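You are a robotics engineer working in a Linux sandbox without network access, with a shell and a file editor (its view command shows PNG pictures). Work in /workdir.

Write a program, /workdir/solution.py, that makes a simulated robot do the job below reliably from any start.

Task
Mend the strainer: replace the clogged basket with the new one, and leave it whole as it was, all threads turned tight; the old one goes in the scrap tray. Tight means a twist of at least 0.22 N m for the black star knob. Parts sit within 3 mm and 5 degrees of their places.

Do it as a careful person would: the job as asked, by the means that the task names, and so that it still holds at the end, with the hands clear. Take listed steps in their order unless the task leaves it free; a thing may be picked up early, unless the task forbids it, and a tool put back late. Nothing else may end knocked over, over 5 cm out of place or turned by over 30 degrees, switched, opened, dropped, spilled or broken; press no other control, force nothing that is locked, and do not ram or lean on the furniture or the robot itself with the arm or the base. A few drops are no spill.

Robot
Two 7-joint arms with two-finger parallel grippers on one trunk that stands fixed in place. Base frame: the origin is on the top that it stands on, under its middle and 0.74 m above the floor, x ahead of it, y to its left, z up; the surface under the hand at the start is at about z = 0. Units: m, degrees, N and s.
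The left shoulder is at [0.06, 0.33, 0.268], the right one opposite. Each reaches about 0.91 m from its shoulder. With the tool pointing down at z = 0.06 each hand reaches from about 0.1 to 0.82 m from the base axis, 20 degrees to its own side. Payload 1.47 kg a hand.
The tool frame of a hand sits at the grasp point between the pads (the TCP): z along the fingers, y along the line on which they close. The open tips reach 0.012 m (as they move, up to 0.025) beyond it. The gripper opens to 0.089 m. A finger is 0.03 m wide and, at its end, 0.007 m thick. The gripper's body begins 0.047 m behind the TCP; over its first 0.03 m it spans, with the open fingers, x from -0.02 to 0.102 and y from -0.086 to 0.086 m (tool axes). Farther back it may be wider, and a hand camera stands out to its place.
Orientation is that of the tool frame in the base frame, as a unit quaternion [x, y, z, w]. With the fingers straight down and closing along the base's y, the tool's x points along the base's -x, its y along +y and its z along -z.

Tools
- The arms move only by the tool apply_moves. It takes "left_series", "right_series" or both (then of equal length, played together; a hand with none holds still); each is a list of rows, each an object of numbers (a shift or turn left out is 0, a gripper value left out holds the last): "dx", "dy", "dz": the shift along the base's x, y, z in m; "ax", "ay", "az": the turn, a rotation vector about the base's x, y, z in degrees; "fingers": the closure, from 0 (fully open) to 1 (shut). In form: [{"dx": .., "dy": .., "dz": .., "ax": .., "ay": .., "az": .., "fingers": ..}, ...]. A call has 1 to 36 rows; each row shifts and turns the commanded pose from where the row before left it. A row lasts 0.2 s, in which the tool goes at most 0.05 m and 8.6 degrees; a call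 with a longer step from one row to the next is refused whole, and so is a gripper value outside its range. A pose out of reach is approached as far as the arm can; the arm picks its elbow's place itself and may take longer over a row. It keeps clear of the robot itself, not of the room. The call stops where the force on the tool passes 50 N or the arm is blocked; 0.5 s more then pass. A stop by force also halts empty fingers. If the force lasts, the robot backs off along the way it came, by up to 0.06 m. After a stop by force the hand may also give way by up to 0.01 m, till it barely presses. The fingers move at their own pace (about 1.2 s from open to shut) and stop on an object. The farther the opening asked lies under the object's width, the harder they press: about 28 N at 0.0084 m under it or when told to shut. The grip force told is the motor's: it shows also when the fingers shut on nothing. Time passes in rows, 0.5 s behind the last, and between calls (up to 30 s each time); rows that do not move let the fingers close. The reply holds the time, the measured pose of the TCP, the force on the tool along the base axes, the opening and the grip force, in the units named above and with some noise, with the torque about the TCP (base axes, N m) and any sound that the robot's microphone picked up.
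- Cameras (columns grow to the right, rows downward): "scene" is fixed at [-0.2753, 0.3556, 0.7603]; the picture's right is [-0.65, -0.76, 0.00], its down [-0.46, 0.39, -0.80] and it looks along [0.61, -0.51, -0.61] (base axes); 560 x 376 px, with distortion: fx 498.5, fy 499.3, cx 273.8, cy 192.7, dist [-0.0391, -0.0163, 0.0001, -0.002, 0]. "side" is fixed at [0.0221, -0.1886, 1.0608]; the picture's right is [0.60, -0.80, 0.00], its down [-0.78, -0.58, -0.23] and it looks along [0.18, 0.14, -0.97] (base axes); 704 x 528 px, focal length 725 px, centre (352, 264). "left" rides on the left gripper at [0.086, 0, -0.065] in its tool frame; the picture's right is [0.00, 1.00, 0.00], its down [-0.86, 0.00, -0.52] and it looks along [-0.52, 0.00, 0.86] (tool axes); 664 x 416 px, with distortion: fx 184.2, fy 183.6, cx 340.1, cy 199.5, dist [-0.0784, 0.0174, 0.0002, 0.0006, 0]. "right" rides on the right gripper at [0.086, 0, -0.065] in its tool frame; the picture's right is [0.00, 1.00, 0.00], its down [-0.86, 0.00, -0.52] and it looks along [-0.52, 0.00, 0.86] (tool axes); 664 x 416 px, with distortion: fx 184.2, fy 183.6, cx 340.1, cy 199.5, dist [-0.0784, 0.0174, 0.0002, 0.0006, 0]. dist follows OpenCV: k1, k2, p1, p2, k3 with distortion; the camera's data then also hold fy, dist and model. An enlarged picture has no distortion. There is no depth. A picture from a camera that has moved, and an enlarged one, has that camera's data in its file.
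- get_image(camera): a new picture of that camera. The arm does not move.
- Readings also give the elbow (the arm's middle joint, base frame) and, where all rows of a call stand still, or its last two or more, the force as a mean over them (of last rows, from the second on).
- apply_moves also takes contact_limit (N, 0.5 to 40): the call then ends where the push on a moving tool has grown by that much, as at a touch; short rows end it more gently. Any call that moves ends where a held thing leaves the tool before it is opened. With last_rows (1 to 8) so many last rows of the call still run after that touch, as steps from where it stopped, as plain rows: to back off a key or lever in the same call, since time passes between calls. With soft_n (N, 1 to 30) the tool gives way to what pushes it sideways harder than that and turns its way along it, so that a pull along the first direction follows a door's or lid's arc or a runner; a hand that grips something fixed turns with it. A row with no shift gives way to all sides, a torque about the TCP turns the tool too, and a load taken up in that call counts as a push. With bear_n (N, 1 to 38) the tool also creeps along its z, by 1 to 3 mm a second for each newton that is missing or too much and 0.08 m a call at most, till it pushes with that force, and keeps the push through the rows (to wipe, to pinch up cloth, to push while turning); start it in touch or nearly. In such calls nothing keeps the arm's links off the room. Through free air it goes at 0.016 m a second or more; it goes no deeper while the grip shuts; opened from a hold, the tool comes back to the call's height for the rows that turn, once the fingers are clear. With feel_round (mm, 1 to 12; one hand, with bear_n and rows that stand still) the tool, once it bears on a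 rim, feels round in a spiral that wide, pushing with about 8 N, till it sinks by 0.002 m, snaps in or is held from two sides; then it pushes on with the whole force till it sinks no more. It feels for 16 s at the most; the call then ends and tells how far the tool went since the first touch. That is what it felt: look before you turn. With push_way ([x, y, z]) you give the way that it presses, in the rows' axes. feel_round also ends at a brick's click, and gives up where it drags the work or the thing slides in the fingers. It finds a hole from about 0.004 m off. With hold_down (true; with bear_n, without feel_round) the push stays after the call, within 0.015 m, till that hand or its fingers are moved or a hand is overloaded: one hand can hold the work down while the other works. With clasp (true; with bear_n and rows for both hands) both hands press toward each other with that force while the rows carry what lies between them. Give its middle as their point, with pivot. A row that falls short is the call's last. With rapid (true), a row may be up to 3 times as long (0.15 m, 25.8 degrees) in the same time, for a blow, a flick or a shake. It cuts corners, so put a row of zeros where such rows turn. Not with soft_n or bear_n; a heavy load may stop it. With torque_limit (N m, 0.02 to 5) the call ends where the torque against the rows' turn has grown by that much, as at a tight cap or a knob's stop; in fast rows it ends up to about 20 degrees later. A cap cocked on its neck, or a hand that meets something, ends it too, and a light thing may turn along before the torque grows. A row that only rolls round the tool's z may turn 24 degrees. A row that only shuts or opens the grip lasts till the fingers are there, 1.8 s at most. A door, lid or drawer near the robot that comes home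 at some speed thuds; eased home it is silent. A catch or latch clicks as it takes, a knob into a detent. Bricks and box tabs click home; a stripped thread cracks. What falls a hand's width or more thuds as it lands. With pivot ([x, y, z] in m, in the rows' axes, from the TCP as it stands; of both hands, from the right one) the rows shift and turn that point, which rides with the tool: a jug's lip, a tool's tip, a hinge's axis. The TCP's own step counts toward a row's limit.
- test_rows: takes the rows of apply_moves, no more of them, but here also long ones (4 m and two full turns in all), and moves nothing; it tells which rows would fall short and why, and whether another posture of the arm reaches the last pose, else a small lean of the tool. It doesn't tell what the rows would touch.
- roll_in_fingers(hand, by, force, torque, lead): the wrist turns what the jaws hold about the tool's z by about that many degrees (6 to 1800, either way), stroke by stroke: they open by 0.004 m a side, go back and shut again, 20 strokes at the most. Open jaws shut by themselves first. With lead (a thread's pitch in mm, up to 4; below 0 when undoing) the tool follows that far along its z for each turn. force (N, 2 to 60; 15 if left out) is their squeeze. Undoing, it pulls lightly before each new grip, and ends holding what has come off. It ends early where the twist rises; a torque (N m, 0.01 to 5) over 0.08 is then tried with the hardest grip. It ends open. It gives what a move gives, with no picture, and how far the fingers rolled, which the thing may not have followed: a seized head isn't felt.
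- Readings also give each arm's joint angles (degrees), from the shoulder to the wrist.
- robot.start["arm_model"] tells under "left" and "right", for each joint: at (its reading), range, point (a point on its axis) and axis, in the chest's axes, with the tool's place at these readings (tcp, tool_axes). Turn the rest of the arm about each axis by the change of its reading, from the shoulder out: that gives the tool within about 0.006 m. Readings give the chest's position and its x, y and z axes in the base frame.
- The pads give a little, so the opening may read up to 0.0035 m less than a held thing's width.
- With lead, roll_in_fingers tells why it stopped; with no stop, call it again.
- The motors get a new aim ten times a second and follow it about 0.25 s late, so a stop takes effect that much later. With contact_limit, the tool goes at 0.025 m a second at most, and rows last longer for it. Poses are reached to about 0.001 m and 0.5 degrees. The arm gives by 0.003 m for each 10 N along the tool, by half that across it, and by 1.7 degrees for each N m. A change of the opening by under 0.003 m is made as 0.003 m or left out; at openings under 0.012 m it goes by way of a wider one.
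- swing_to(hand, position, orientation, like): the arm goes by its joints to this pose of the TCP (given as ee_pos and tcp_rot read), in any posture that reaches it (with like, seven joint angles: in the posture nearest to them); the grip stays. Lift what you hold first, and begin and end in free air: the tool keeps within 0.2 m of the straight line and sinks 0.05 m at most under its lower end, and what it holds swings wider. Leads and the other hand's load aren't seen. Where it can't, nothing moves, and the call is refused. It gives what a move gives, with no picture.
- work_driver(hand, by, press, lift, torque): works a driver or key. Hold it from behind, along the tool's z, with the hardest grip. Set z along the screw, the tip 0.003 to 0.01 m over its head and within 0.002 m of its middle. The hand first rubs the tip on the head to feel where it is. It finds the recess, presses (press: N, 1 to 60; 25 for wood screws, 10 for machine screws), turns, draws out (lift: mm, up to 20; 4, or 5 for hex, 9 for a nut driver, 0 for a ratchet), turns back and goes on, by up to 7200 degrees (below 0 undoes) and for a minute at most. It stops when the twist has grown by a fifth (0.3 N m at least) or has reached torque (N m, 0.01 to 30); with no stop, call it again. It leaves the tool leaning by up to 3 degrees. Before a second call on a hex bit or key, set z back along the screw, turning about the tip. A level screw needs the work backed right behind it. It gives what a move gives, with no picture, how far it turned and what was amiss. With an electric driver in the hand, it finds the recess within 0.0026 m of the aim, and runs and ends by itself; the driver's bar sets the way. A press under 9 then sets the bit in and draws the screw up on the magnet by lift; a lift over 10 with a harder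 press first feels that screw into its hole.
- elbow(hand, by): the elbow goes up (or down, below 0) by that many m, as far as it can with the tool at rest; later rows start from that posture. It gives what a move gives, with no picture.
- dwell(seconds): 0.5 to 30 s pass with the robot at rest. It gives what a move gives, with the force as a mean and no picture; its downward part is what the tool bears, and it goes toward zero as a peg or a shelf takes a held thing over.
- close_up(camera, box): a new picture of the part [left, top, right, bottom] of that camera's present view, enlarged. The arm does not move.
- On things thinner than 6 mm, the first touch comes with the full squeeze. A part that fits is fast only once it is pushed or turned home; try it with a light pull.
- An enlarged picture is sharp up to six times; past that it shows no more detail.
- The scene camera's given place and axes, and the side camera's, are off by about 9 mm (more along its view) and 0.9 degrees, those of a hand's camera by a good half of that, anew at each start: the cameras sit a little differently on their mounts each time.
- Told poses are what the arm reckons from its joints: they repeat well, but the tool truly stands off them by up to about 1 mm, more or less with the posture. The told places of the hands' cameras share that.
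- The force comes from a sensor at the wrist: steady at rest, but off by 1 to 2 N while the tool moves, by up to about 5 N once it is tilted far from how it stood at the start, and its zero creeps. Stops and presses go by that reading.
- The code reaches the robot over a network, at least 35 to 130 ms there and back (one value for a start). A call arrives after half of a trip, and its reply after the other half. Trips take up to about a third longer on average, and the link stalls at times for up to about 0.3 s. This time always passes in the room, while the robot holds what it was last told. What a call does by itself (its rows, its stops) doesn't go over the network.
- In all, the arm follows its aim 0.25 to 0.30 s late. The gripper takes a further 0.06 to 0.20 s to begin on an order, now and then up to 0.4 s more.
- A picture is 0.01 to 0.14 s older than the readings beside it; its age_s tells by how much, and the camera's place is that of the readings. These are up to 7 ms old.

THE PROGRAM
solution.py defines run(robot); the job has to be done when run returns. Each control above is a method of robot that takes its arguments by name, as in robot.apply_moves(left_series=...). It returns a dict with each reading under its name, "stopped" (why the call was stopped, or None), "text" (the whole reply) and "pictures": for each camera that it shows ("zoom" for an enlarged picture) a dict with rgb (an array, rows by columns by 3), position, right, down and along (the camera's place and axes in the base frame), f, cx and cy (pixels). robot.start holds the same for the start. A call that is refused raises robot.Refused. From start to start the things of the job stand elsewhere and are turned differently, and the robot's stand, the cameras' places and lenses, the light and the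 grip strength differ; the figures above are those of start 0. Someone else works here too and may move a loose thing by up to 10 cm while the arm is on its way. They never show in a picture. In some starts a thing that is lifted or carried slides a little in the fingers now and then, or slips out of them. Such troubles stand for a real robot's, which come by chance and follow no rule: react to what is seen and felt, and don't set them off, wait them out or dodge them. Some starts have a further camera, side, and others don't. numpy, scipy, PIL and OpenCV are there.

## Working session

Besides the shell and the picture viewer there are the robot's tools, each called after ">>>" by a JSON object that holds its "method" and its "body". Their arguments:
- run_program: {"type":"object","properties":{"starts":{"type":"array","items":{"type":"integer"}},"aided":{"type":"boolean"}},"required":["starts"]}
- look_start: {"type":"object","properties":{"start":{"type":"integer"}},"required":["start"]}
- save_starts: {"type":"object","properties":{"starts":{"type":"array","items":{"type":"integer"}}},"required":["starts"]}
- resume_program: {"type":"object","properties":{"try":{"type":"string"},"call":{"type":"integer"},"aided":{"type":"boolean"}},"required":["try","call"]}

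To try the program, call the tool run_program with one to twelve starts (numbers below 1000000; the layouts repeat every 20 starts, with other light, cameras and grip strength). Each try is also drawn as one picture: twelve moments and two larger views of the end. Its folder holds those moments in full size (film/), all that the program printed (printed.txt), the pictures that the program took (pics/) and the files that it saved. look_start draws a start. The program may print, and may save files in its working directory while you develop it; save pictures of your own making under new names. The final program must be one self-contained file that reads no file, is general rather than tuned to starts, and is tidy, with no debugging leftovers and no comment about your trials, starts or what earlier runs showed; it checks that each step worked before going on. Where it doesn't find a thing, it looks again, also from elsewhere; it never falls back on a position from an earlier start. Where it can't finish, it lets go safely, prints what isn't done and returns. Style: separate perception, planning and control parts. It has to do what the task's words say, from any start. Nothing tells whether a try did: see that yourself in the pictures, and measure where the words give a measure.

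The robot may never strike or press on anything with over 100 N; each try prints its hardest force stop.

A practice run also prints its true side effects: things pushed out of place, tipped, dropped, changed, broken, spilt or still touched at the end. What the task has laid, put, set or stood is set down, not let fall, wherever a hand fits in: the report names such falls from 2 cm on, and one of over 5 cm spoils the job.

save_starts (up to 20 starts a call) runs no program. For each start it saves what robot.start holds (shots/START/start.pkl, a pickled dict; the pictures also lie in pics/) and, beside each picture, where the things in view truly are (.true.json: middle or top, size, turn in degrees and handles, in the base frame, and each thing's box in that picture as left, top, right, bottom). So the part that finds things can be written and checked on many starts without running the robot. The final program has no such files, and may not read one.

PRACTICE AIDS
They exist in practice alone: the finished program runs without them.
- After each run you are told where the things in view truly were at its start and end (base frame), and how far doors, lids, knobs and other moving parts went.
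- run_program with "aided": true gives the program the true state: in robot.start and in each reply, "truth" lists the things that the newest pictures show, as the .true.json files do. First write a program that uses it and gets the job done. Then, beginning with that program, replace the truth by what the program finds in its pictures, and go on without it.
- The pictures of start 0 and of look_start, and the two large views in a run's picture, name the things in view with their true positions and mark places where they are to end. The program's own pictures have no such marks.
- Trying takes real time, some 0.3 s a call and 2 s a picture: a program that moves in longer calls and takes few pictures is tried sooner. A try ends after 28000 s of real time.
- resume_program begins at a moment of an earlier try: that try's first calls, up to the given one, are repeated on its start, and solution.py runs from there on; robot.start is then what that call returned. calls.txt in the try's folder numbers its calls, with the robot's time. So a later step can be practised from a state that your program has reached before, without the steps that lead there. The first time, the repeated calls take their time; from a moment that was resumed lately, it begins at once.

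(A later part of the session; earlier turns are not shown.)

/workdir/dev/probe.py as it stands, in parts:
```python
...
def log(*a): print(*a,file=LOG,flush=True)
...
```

```bash
cd /workdir; f(){ grep -av "close_up\|get_image" runs/012_start$1/log.txt | sed 's/; the commanded pose.*|/|/' | grep -a -B$3 -A$4 "$2" | cut -c1-190; }; for s in 110 111 114 118; do echo == $s; f $s "LOST" 6 5; done; echo == 100;  f 100 "MOVED late" 2 2;  f 100 "LOST" 12 4; echo == 103;  f 103 "MOVED late" 2 2
```

```text
== 110
180 placed new basket t 333.8 c [0.499, 0.01, 0.066] yaw 118.0 tilt 0 rel [-0.0004 -0.0006  0.0961] gap 0.0721 F [0.2, 0.6, 0.0]
183 hover plug t 338.1 c [0.59, 0.166, 0.018] yaw 45.0 tilt 0 rel [-0.0002 -0.0005  0.0771] gap 0.0452 F [0.2, 0.8, -0.2]
187 pre plug t 341.0 c [0.59, 0.166, 0.018] yaw 45.0 tilt 0 rel [ 0.0004 -0.0005  0.0264] gap 0.0452 F [0.2, 0.8, -0.5]
189 shut plug t 342.7 c [0.591, 0.166, 0.018] yaw 45.0 tilt 0 rel [ 0.0014 -0.0008  0.0265] gap 0.0156 F [0.3, 0.8, -0.4]
190 apply_moves t 344.7 STOP stopped in row 7 (left hand): the held thing left the tool| 
191 lifted plug t 344.7 c [0.594, 0.183, 0.018] yaw 46.0 tilt 0 rel [ 0.0049 -0.0184  0.1846] gap 0.0 F [0.4, 0.8, -0.2]
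LOST
194 lost plug t 347.5 c [0.594, 0.183, 0.018] yaw 46.0 tilt 0 rel [ 0.0049 -0.0184  0.1845] gap 0.0 F [0.3, 0.6, -0.4]
197 lost plug t 350.9 c [0.594, 0.183, 0.018] yaw 46.0 tilt 0 rel [ 0.0047 -0.0189  0.2818] gap 0.0884 F [0.0, 0.7, -0.7]
200 hover plug t 355.2 c [0.594, 0.183, 0.018] yaw 46.0 tilt 0 rel [ 0.0001 -0.0001  0.0775] gap 0.0449 F [0.0, 0.8, -0.4]
204 pre plug t 358.1 c [0.594, 0.183, 0.018] yaw 46.0 tilt 0 rel [ 0.0006 -0.0007  0.0267] gap 0.0449 F [0.2, 0.5, 0.2]
206 shut plug t 359.6 c [0.594, 0.183, 0.018] yaw 46.0 tilt 0 rel [ 0.     -0.0005  0.0272] gap 0.0156 F [0.2, 0.3, 0.0]
== 111
163 hover new basket t 329.0 c [0.665, -0.04, 0.036] yaw 168.0 tilt 0 rel [-0.0009  0.0004  0.095 ] gap 0.0719 F [0.0, 0.0, -0.2]
167 pre new basket t 333.2 c [0.665, -0.04, 0.036] yaw 168.0 tilt 0 rel [-0.0003 -0.0003  0.0361] gap 0.0719 F [0.2, 0.0, -0.2]
169 shut new basket t 336.1 c [0.665, -0.04, 0.036] yaw 168.0 tilt 0 rel [-0.0006 -0.0002  0.0365] gap 0.045 F [-0.3, -0.5, 2.0]
171 lifted new basket t 338.6 c [0.664, -0.04, 0.229] yaw 168.0 tilt 0 rel [-0.0009  0.0002  0.0362] gap 0.045 F [0.0, -0.2, -0.9]
172 apply_moves t 340.9 STOP stopped in row 9 (right hand): the held thing left the tool| 
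173 carried new basket t 340.9 c [0.676, 0.051, 0.025] yaw 103.0 tilt 87 rel [0.1678 0.0794 0.234 ] gap 0.0248 F [0.4, 0.0, -0.2]
LOST
175 dwell t 343.7 STOP None | heard: thud
176 lost new basket t 343.7 c [0.79, 0.495, -0.702] yaw -126.0 tilt 73 rel [ 0.5595 -0.1569  0.9616] gap 0.0 F [0.2, -0.4, -0.2]
179 lost new basket t 347.0 c [0.797, 0.532, -0.717] yaw 96.0 tilt 90 rel [ 0.5908 -0.1782  1.0178] gap 0.0887 F [0.0, -0.2, -0.1]
GAVE UP new basket
== 114
237 placed bar t 396.3 c [0.261, -0.049, 0.158] yaw -90.0 tilt 0 rel [-0.0012 -0.0013  0.066 ] gap 0.0556 F [0.4, -0.1, 0.1]
240 hover second knob t 401.8 c [0.295, 0.148, 0.011] yaw 137.0 tilt 0 rel [-0.     -0.0012  0.0713] gap 0.0556 F [0.4, 0.0, 0.0]
244 pre second knob t 404.8 c [0.295, 0.148, 0.011] yaw 137.0 tilt 0 rel [0.0001 0.0007 0.0191] gap 0.0556 F [0.3, -0.2, 0.3]
246 shut second knob t 406.3 c [0.295, 0.15, 0.011] yaw 135.0 tilt 0 rel [ 0.0007 -0.0014  0.0193] gap 0.0335 F [0.1, 0.0, 0.5]
247 apply_moves t 408.4 STOP stopped in row 8 (left hand): the held thing left the tool| 
248 lifted second knob t 408.4 c [0.336, 0.138, 0.011] yaw -12.0 tilt 180 rel [0.0353 0.022  0.1891] gap 0.0 F [0.2, -0.2, 0.3]
LOST
251 lost second knob t 411.2 c [0.336, 0.138, 0.011] yaw -12.0 tilt 180 rel [0.0352 0.0222 0.189 ] gap 0.0 F [0.2, -0.1, 0.1]
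254 lost second knob t 414.5 c [0.336, 0.138, 0.011] yaw -12.0 tilt 180 rel [0.0345 0.0221 0.2895] gap 0.0888 F [0.4, -0.2, 0.2]
GAVE UP second knob
== 118
142 placed plug t 277.9 c [0.261, 0.12, 0.018] yaw -15.0 tilt 0 rel [0.0008 0.0008 0.077 ] gap 0.0452 F [-0.1, 0.0, 0.2]
145 hover clogged basket t 282.9 c [0.26, -0.05, 0.066] yaw -90.0 tilt 0 rel [-0.0002  0.0007  0.0956] gap 0.0719 F [0.1, 0.3, -0.1]
149 pre clogged basket t 286.2 c [0.26, -0.05, 0.066] yaw -90.0 tilt 0 rel [-0.0007 -0.0001  0.0354] gap 0.0719 F [0.0, 0.3, -0.2]
151 shut clogged basket t 288.4 c [0.26, -0.05, 0.066] yaw -90.0 tilt 0 rel [-0.0006  0.      0.0353] gap 0.0444 F [0.1, 0.1, 0.0]
153 lifted clogged basket t 290.0 c [0.26, -0.049, 0.186] yaw -90.0 tilt 0 rel [-0.0007 -0.0004  0.0357] gap 0.0444 F [0.2, 0.4, -1.6]
156 carried clogged basket t 294.2 c [0.276, -0.282, 0.109] yaw -166.0 tilt 90 rel [-0.0294 -0.0001  0.0229] gap 0.0447 F [0.1, 0.2, -1.6]
LOST
159 lost clogged basket t 296.9 c [0.276, -0.282, 0.11] yaw -166.0 tilt 90 rel [-0.0295 -0.0002  0.0222] gap 0.0447 F [0.2, 0.2, -1.5]
161 apply_moves t 300.1 STOP None | left hand out of reach, approached as far as the arm can: row 5 (row 5: the arm is stretched; short by 0.034 m and 0.0 degrees)
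162 lost clogged basket t 300.1 c [0.307, -0.286, 0.027] yaw -112.0 tilt 90 rel [-0.0161 -0.03    0.2388] gap 0.0884 F [0.2, 0.3, 0.3]
GAVE UP clogged basket
== 100
168 hover new basket t 336.3 c [0.293, 0.031, 0.036] yaw 72.0 tilt 0 rel [-0.0005  0.0005  0.0958] gap 0.072 F [0.2, 0.7, 0.1]
172 pre new basket t 339.6 c [0.303, 0.09, 0.036] yaw 73.0 tilt 0 rel [ 0.0552 -0.0217  0.0366] gap 0.072 F [0.1, 0.7, 0.2]
MOVED late
177 hover new basket t 344.3 c [0.303, 0.09, 0.036] yaw 73.0 tilt 0 rel [ 0.0564 -0.0207  0.0955] gap 0.072 F [0.2, 0.6, 0.1]
MOVED
256 apply_moves t 441.7 STOP None | right hand out of reach, approached as far as the arm can: row 1 (row 1: the arm would meet the other arm; short by 0.035 m and 1.0 degrees)
257 hover second knob t 441.7 c [0.183, 0.202, 0.011] yaw 79.0 tilt 0 rel [0.0304 0.1271 0.2088] gap 0.0557 F [0.2, 0.3, 0.3]
MOVED
258 apply_moves t 443.1 STOP None | right hand out of reach, approached as far as the arm can: row 3 (row 3: the arm would meet the other arm; short by 0.032 m and 1.0 degrees)
259 apply_moves t 444.0 STOP None | right hand out of reach, approached as far as the arm can: row 1 (row 1: the arm would meet the other arm; short by 0.038 m and 0.0 degrees)
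260 hover second knob t 444.0 c [0.183, 0.202, 0.011] yaw 79.0 tilt 0 rel [0.0303 0.1271 0.2088] gap 0.0557 F [0.5, 0.0, 0.4]
262 apply_moves t 445.1 STOP None | right hand out of reach, approached as far as the arm can: row 1 (row 1: the arm would meet the other arm; short by 0.033 m and 3.0 degrees)
263 apply_moves t 445.9 STOP None | right hand out of reach, approached as far as the arm can: row 1 (row 1: the arm would meet the other arm; short by 0.005 m and 0.0 degrees)
264 apply_moves t 446.8 STOP None | right hand out of reach, approached as far as the arm can: row 1 (row 1: the arm would meet the other arm; short by 0.005 m and 0.0 degrees)
265 pre second knob t 446.8 c [0.183, 0.202, 0.011] yaw 79.0 tilt 0 rel [0.0303 0.1271 0.2088] gap 0.0557 F [0.5, 0.2, 0.5]
267 shut second knob t 448.6 c [0.183, 0.202, 0.011] yaw 79.0 tilt 0 rel [0.0304 0.1269 0.2099] gap 0.0 F [0.5, 0.5, 0.8]
269 lifted second knob t 449.8 c [0.183, 0.202, 0.011] yaw 79.0 tilt 0 rel [0.0304 0.1266 0.2192] gap 0.0 F [0.4, 0.0, 0.5]
LOST
272 lost second knob t 452.6 c [0.183, 0.202, 0.011] yaw 79.0 tilt 0 rel [0.0304 0.1267 0.2191] gap 0.0 F [0.4, 0.0, 0.4]
275 lost second knob t 456.0 c [0.183, 0.202, 0.011] yaw 79.0 tilt 0 rel [0.0302 0.1266 0.2898] gap 0.0883 F [0.2, 0.4, 0.4]
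278 hover second knob t 460.5 c [0.183, 0.202, 0.011] yaw 79.0 tilt 0 rel [-0.0002  0.0008  0.0706] gap 0.0557 F [0.1, 0.3, 0.7]
282 pre second knob t 463.8 c [0.183, 0.202, 0.011] yaw 79.0 tilt 0 rel [0.0001 0.0002 0.0191] gap 0.0557 F [0.2, 0.0, 0.7]
== 103
198 hover bell t 350.8 c [0.13, 0.059, 0.054] yaw 150.0 tilt 0 rel [-0.0001  0.0002  0.1142] gap 0.0887 F [0.0, -0.1, 0.1]
202 pre bell t 354.8 c [0.054, 0.094, 0.054] yaw 151.0 tilt 0 rel [0.0637 0.0534 0.037 ] gap 0.0887 F [0.0, 0.1, -0.1]
MOVED late
207 hover bell t 358.8 c [0.054, 0.094, 0.054] yaw 151.0 tilt 0 rel [0.0636 0.0533 0.1138] gap 0.0887 F [0.1, 0.1, 0.2]
MOVED
```

```bash
cd /workdir; f(){ grep -av "close_up\|get_image" runs/012_start$1/log.txt | sed 's/; the commanded pose.*|/|/' | grep -a -B$3 -A$4 "$2" | cut -c1-190; }; echo == 101; f 101 "MOVED" 2 10 | head -24; echo == 100; f 100 "0.0985" 9 6;  echo; grep -a "tight\|touch\|stroke" runs/012_start116/log.txt | cut -c1-120 | sed -n '1p;8,12p;19,42p'
```

```text
== 101
162 placed clogged basket t 305.6 c [0.13, -0.041, 0.036] yaw -120.0 tilt 0 rel [ 0.0011 -0.0001  0.0965] gap 0.072 F [0.0, 0.6, 0.3]
165 hover new basket t 309.6 c [0.104, -0.131, 0.036] yaw 53.0 tilt 0 rel [-0.0658  0.0474  0.0957] gap 0.072 F [-0.1, 0.3, 0.2]
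MOVED
168 hover new basket t 313.3 c [0.104, -0.131, 0.036] yaw 53.0 tilt 0 rel [ 0.0001 -0.0003  0.0957] gap 0.072 F [-0.1, 0.4, 0.0]
172 pre new basket t 316.8 c [0.104, -0.131, 0.036] yaw 53.0 tilt 0 rel [-0.0007  0.0007  0.0354] gap 0.072 F [0.0, 0.5, 0.0]
174 shut new basket t 318.8 c [0.105, -0.131, 0.036] yaw 53.0 tilt 0 rel [-0.0007 -0.0004  0.0356] gap 0.0456 F [-0.1, 0.4, 0.4]
176 lifted new basket t 321.1 c [0.104, -0.13, 0.232] yaw 53.0 tilt 0 rel [-0.0011 -0.0002  0.036 ] gap 0.0456 F [-0.1, 0.3, -0.4]
179 carried new basket t 325.2 c [0.26, -0.149, 0.096] yaw 98.0 tilt 0 rel [-0.0001 -0.0003  0.0352] gap 0.0456 F [0.0, 0.3, -0.6]
180 apply_moves t 328.0 STOP stopped in row 9 (left hand): the force on the tool changed by as much as was asked| 
180 put new basket dz -0.0003 F [0.5, 0.4, 0.3]
183 placed new basket t 330.5 c [0.26, -0.149, 0.066] yaw 98.0 tilt 0 rel [0.0001 0.     0.096 ] gap 0.0716 F [-0.1, 0.4, -0.1]
186 hover plug t 334.8 c [0.346, -0.003, 0.018] yaw -45.0 tilt 0 rel [ 0.0014 -0.0001  0.0772] gap 0.0448 F [0.0, 0.5, 0.2]
190 pre plug t 337.8 c [0.346, -0.003, 0.018] yaw -45.0 tilt 0 rel [ 0.0001 -0.0004  0.0268] gap 0.0448 F [-0.2, 0.4, 0.0]
--
202 apply_moves t 352.5 STOP stopped in row 8 (left hand): the arm was blocked (arm near the other arm)| left hand out of reach, approached as far as the arm can: row 7 (row 7: the arm would
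203 hover bell t 352.5 c [0.192, -0.313, 0.054] yaw -120.0 tilt 0 rel [0.03   0.0401 0.1642] gap 0.0887 F [-1.5, -0.4, -0.7]
MOVED
204 apply_moves t 353.8 STOP None | left hand out of reach, approached as far as the arm can: row 3 (row 3: the arm would meet the other arm; short by 0.006 m and 1.0 degrees)
205 apply_moves t 354.6 STOP None | left hand out of reach, approached as far as the arm can: row 1 (row 1: the arm would meet the other arm; short by 0.032 m and 3.0 degrees)
206 hover bell t 354.6 c [0.192, -0.313, 0.054] yaw -120.0 tilt 0 rel [0.0188 0.0294 0.1682] gap 0.0887 F [-0.2, 0.3, 0.2]
208 apply_moves t 355.6 STOP None | left hand out of reach, approached as far as the arm can: row 1 (row 1: the arm would meet the other arm; short by 0.035 m and 5.0 degrees)
209 apply_moves t 356.4 STOP None | left hand out of reach, approached as far as the arm can: row 1 (row 1: the arm would meet the other arm; short by 0.004 m and 0.0 degrees)
210 pre bell t 356.4 c [0.192, -0.313, 0.054] yaw -120.0 tilt 0 rel [0.0187 0.0294 0.1671] gap 0.0887 F [-0.1, 0.4, -0.2]
212 shut bell t 358.6 c [0.192, -0.313, 0.054] yaw -120.0 tilt 0 rel [0.0187 0.0295 0.1678] gap 0.0 F [-0.2, 0.2, 0.1]
== 100
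83 apply_moves t 227.8 STOP None | right hand out of reach, approached as far as the arm can: row 1 (row 1: the arm would meet the other arm; short by 0.033 m and 0.0 degrees)
84 carried second knob t 227.8 c [0.057, 0.17, 0.206] yaw 96.0 tilt 0 rel [0.0002 0.0008 0.0198] gap 0.0352 F [0.3, 0.2, -0.7]
CORRECT [-0.004   0.0015  0.    ]
86 apply_moves t 229.9 STOP None | right hand out of reach, approached as far as the arm can: row 1 (row 1: the arm would meet the other arm; short by 0.004 m and 0.0 degrees)
87 apply_moves t 230.8 STOP None | right hand out of reach, approached as far as the arm can: row 1 (row 1: the arm would meet the other arm; short by 0.004 m and 0.0 degrees)
87 put second knob dz 0.1954 F [0.4, 0.6, -0.8]
88 apply_moves t 232.2 STOP None | heard: thud
89 apply_moves t 233.1 STOP None | right hand out of reach, approached as far as the arm can: row 1 (row 1: the arm would meet the other arm; short by 0.036 m and 0.0 degrees)
90 placed second knob t 233.1 c [0.183, 0.202, 0.011] yaw 79.0 tilt 0 rel [0.0277 0.1317 0.2142] gap 0.056 F [0.3, 0.6, -0.4]
spot (np.float64(0.09854412947717361), array([-0.0665,  0.187 ,  0.    ]), 0.06048529017427551)
93 hover bar t 236.9 c [0.148, 0.007, 0.158] yaw -45.0 tilt 0 rel [-0.0001  0.0001  0.0663] gap 0.056 F [0.4, 0.2, -0.2]
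97 pre bar t 239.7 c [0.148, 0.007, 0.158] yaw -45.0 tilt 0 rel [-0.0001 -0.0001  0.0218] gap 0.056 F [0.4, 0.4, -0.6]
99 shut bar t 241.5 c [0.149, 0.007, 0.158] yaw -45.0 tilt 0 rel [-0.0009  0.0005  0.0217] gap 0.0301 F [0.2, 0.7, 0.0]
101 lifted bar t 242.7 c [0.148, 0.006, 0.202] yaw -45.0 tilt 0 rel [-0.0006  0.      0.0214] gap 0.0301 F [0.1, 0.7, -1.9]
102 apply_moves t 245.7 STOP None | right hand out of reach, approached as far as the arm can: row 9 (row 9: the arm would meet the robot's body; short by 0.025 m and 7.0 degrees)
103 apply_moves t 246.8 STOP None | right hand out of reach, approached as far as the arm can: row 2 (row 2: the arm would meet the robot's body; short by 0.033 m and 6.0 degrees)
104 carried bar t 246.8 c [0.032, 0.132, 0.172] yaw -98.0 tilt 0 rel [0.0003 0.0008 0.0216] gap 0.0301 F [0.2, 0.4, -1.8]
CORRECT [-0.0985  0.055   0.    ]
105 apply_moves t 248.4 STOP None | right hand out of reach, approached as far as the arm can: row 2 (row 2: the arm would meet the robot's body; short by 0.036 m and 0.0 degrees)
107 apply_moves t 258.7 STOP stopped in row 7 (right hand): the force on the tool changed by as much as was asked| 
107 put bar dz 0.0004 F [0.6, 0.7, -1.0]
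110 placed bar t 261.4 c [-0.002, 0.151, 0.006] yaw -98.0 tilt 0 rel [0.0007 0.0006 0.0661] gap 0.0557 F [0.0, 0.4, -0.4]
spot (np.float64(0.047999999999999904), array([ 0.2637, -0.1309,  0.    ]), 0.044000000000000046)
113 hover bell t 265.7 c [0.148, 0.007, 0.098] yaw -45.0 tilt 0 rel [-0.0002  0.0008  0.1146] gap 0.0883 F [0.3, 0.6, 0.1]

24 stroke 0 [ 0.3106 -0.0362  0.1951] [4.3, 2.2, -6.4] 0.0351
38 stroke 7 [ 0.3109 -0.0366  0.202 ] [4.0, 2.5, -7.5] 0.0332
40 stroke 8 [ 0.3109 -0.0365  0.203 ] [3.1, -0.3, -5.5] 0.0344
42 stroke 9 [ 0.3103 -0.0358  0.207 ] [-0.1, 0.1, -0.5] 0.0351
61 stroke 0 [ 0.3103 -0.1638  0.1948] [-1.4, 2.4, -6.5] 0.0351
63 stroke 1 [ 0.3102 -0.1641  0.1955] [2.9, 2.4, -9.3] 0.0336
77 stroke 8 [ 0.3104 -0.164   0.2026] [1.5, 1.2, -9.4] 0.0344
79 stroke 9 [ 0.3108 -0.1646  0.2065] [0.4, 0.0, -0.8] 0.0344
248 touch [ 0.3109 -0.1642  0.2014] [0.1, 0.0, 0.4]
250 stroke 0 [ 0.3105 -0.1636  0.2008] [-3.4, 2.1, 3.2] [0.19, -0.03, 0.04] 0.0351
252 stroke 1 [ 0.3102 -0.1635  0.1991] [-3.2, 1.8, 2.8] [0.14, -0.07, 0.05] 0.0336
254 stroke 2 [ 0.3104 -0.1631  0.1979] [-1.7, 2.6, 0.2] [0.21, -0.13, 0.03] 0.034
256 stroke 3 [ 0.3102 -0.1631  0.1973] [-2.6, 1.7, 3.0] [0.19, -0.08, 0.03] 0.0351
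258 stroke 4 [ 0.3102 -0.1636  0.1959] [-2.5, 1.9, 1.5] [0.04, 0.01, 0.03] 0.0332
260 stroke 5 [ 0.3101 -0.1632  0.1949] [-1.7, 2.1, 2.3] [0.12, -0.01, 0.01] 0.0344
262 stroke 6 [ 0.3101 -0.1631  0.1938] [-1.9, 2.4, 0.0] [0.18, -0.15, 0.03] 0.0351
264 stroke 7 [ 0.3102 -0.1635  0.1928] [-3.2, 2.6, 0.8] [0.23, -0.09, 0.04] 0.0328
266 stroke 8 [ 0.3101 -0.1637  0.1917] [-0.2, 0.9, 0.1] [-0.09, 0.05, -0.11] 0.0349
267 tight [0.03, 0.06, 0.11] 0.0349 -88.2
268 tight [0.02, 0.01, 0.17] 0.0349 -91.1
269 tight [-0.04, 0.02, 0.24] 0.0349 -93.8
270 tight [0.01, -0.03, 0.27] 0.0344 -96.8
271 tight [0.0, -0.03, 0.2] 0.034 -99.9
272 tight [0.08, -0.03, 0.06] 0.0336 -103.2
273 tight [0.08, 0.33, -0.04] 0.0328 -106.0
274 tight [0.12, 0.03, 0.23] 0.0328 -108.8
275 tight [0.02, 0.06, 0.32] 0.0328 -111.6
276 tight [0.04, -0.03, 0.41] 0.0323 -114.3
277 tight [-0.11, 0.03, 0.49] 0.0323 -117.5
280 tight second knob t 491.5 c [0.31, -0.164, 0.175] yaw 130.0 tilt 0 rel [ 0.0007 -0.0001  0.0568] gap 0.0556 F [0.6, 
```

```bash
cd /workdir
cat > dev/rec.py <<'E'
import pickle,cv2,numpy as np,glob
def load(run):
    R=pickle.load(open(f'/workdir/runs/{run}/rec.pkl','rb'))
    for r in R: r['run']=run
    return R
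def rgb(r): return cv2.imdecode(r['png'],1)
def mont(ims,cols,H,out='t',labels=None):
    o=[]
    for i,im in enumerate(ims):
        im=cv2.resize(np.ascontiguousarray(im[:,:,::-1]),(int(im.shape[1]*H/im.shape[0]),H),interpolation=cv2.INTER_AREA)
        if labels: cv2.putText(im,str(labels[i]),(3,13),0,0.45,(0,255,255),1)
        o.append(im)
    W=max(i.shape[1] for i in o); o=[np.pad(i,((0,0),(0,W-i.shape[1]),(0,0))) for i in o]
    while len(o)%cols: o.append(np.zeros_like(o[0]))
    cv2.imwrite(f'/workdir/v/{out}.png',np.vstack([np.hstack(o[i:i+cols]) for i in range(0,len(o),cols)]))
E
python3 - <<'E'
import re,glob,sys
sys.path.insert(0,'dev')
for f in sorted(glob.glob('runs/012_*/log.txt')):
    base=None
    for l in open(f):
        m=re.match(r'\d+ (shut|lifted|carried) (.*) t .* tilt (\d+) rel \[(.*)\] gap',l)
        if not m: continue
        rel=[float(v) for v in m[4].split()]
        if m[1]=='shut': base=rel
        elif max(abs(a-b) for a,b in zip(rel,base))>0.0022 or int(m[3])>1: print(f[9:17],l[:130].strip(),base)
from rec import *
ims=[];lab=[]
for run in ('012_start102','012_start110','012_start105'):
    R=load(run)
    for part in ('new basket','plug','bell','second knob'):
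        for label in ('hover_z','carried_z'):
            r=[r for r in R if r['part']==part and r['label']==label][-1]; ims.append(rgb(r)[:,90:574]); lab.append(run[-3:]+label)
mont(ims,8,205,'t',lab)
E
```

```text
start100 269 lifted second knob t 449.8 c [0.183, 0.202, 0.011] yaw 79.0 tilt 0 rel [0.0304 0.1266 0.2192] gap 0.0 F [0.4, 0.0, 0.5] [0.0304, 0.1269, 0.2099]
start101 214 lifted bell t 360.0 c [0.192, -0.313, 0.054] yaw -120.0 tilt 0 rel [0.0178 0.0293 0.2315] gap 0.0 F [-0.2, 0.3, 0.3] [0.0187, 0.0295, 0.1678]
start101 231 lifted bell t 373.2 c [0.192, -0.313, 0.054] yaw -120.0 tilt 0 rel [0.0074 0.0109 0.2325] gap 0.0 F [-0.2, 0.1, 0.3] [0.008, 0.011, 0.1969]
start101 248 lifted bell t 386.5 c [0.192, -0.313, 0.054] yaw -120.0 tilt 0 rel [0.0032 0.004  0.2319] gap 0.0 F [-0.2, 0.3, 0.2] [0.0025, 0.0046, 0.2036]
start101 265 lifted bell t 400.2 c [0.192, -0.313, 0.054] yaw -120.0 tilt 0 rel [0.0016 0.0018 0.2326] gap 0.0 F [-0.2, 0.1, 0.2] [0.0006, 0.0029, 0.205]
start105 141 carried plug t 286.6 c [0.52, 0.233, 0.041] yaw -150.0 tilt 1 rel [ 0.0007 -0.0005  0.0342] gap 0.0155 F [0.1, 0.2, -1.1] [0.0005, 0.0, 0.0272]
start107 85 carried second knob t 220.4 c [0.215, -0.265, 0.039] yaw 46.0 tilt 0 rel [0.0001 0.0005 0.0209] gap 0.0343 F [-0.1, 0.1, -0.5] [-0.0001, -0.0002, 0.0183]
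start107 158 carried clogged basket t 303.7 c [0.364, 0.05, 0.096] yaw -90.0 tilt 2 rel [-0.0001  0.0001  0.0356] gap 0.0444 F [0.1, 0.3, - [-0.0004, 0.0001, 0.0358]
start110 139 carried plug t 285.9 c [0.59, 0.166, 0.043] yaw 45.0 tilt 0 rel [ 0.0007 -0.0003  0.0319] gap 0.0156 F [0.0, 0.6, -2.0] [-0.0, -0.0002, 0.0269]
start110 157 carried clogged basket t 306.5 c [0.689, 0.074, 0.1] yaw 34.0 tilt 35 rel [-0.0131 -0.      0.0325] gap 0.0449 F [0.3, 1.0, -2 [0.0009, -0.0004, 0.0352]
start110 191 lifted plug t 344.7 c [0.594, 0.183, 0.018] yaw 46.0 tilt 0 rel [ 0.0049 -0.0184  0.1846] gap 0.0 F [0.4, 0.8, -0.2] [0.0014, -0.0008, 0.0265]
start111 173 carried new basket t 340.9 c [0.676, 0.051, 0.025] yaw 103.0 tilt 87 rel [0.1678 0.0794 0.234 ] gap 0.0248 F [0.4, 0.0, -0.2] [-0.0006, -0.0002, 0.0365]
start114 193 lifted plug t 344.4 c [0.232, 0.117, 0.208] yaw 0.0 tilt 0 rel [ 0.0001 -0.0006  0.0324] gap 0.0156 F [0.4, 0.1, -1.2] [0.0003, -0.0009, 0.0266]
start114 196 carried plug t 349.1 c [0.26, -0.049, 0.12] yaw -90.0 tilt 0 rel [-0.0006 -0.0003  0.0394] gap 0.0156 F [0.3, 0.0, -1.0] [0.0003, -0.0009, 0.0266]
start114 248 lifted second knob t 408.4 c [0.336, 0.138, 0.011] yaw -12.0 tilt 180 rel [0.0353 0.022  0.1891] gap 0.0 F [0.2, -0.2, 0.3] [0.0007, -0.0014, 0.0193]
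start116 120 carried bell t 256.2 c [0.497, -0.322, 0.08] yaw -135.0 tilt 0 rel [ 0.0001 -0.0002  0.0412] gap 0.0696 F [0.5, 0.6, -3.1] [0.0003, -0.0001, 0.0376]
start116 225 lifted bar t 379.1 c [0.163, 0.021, 0.213] yaw -129.0 tilt 8 rel [-0.001  -0.0007  0.0106] gap 0.0308 F [0.4, -0.4, -1.9] [-0.0003, -0.0006, 0.0106]
start116 228 carried bar t 382.3 c [0.31, -0.099, 0.204] yaw -90.0 tilt 8 rel [ 0.0003 -0.0003  0.0102] gap 0.0308 F [0.3, -0.2, -2.0] [-0.0003, -0.0006, 0.0106]
start118 156 carried clogged basket t 294.2 c [0.276, -0.282, 0.109] yaw -166.0 tilt 90 rel [-0.0294 -0.0001  0.0229] gap 0.0447 F [0.1, 0. [-0.0006, 0.0, 0.0353]
```

View /workdir/v/t.png

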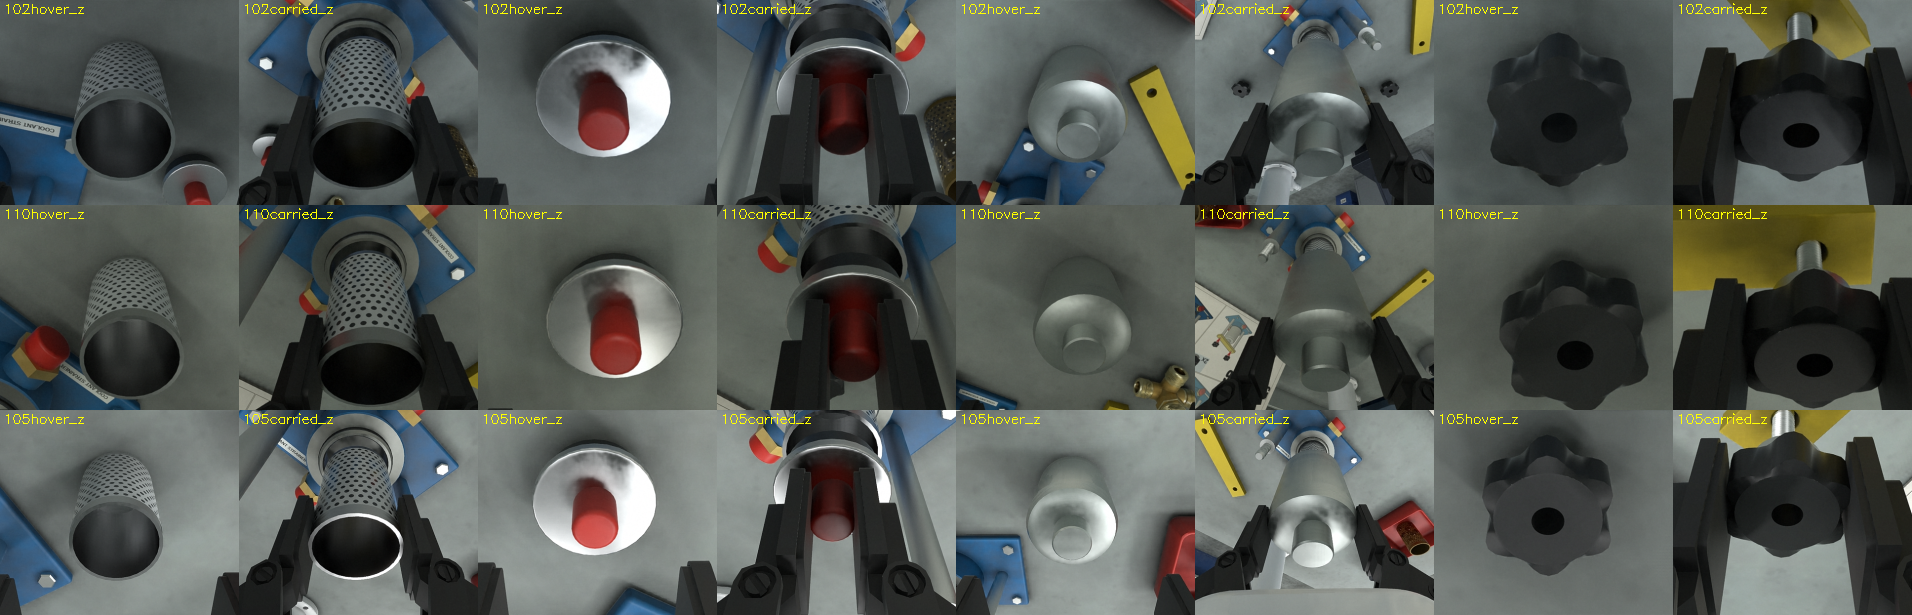

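```bash
cd /workdir
python3 - <<'E'
import sys; sys.path.insert(0,'dev')
from rec import *
R=load('012_start105'); S=load('012_start114')
ims=[rgb(r) for r in R if r['label']=='cal_z'][:2]+[rgb([r for r in R if r['label']==l and r['part']==p][0]) for l,p in (('hover_z','first knob'),('carried_z','first knob'),('hover_z','plug'),('hover_z','bell'))]
mont(ims,2,416)
E
```

```text
(no output)
```

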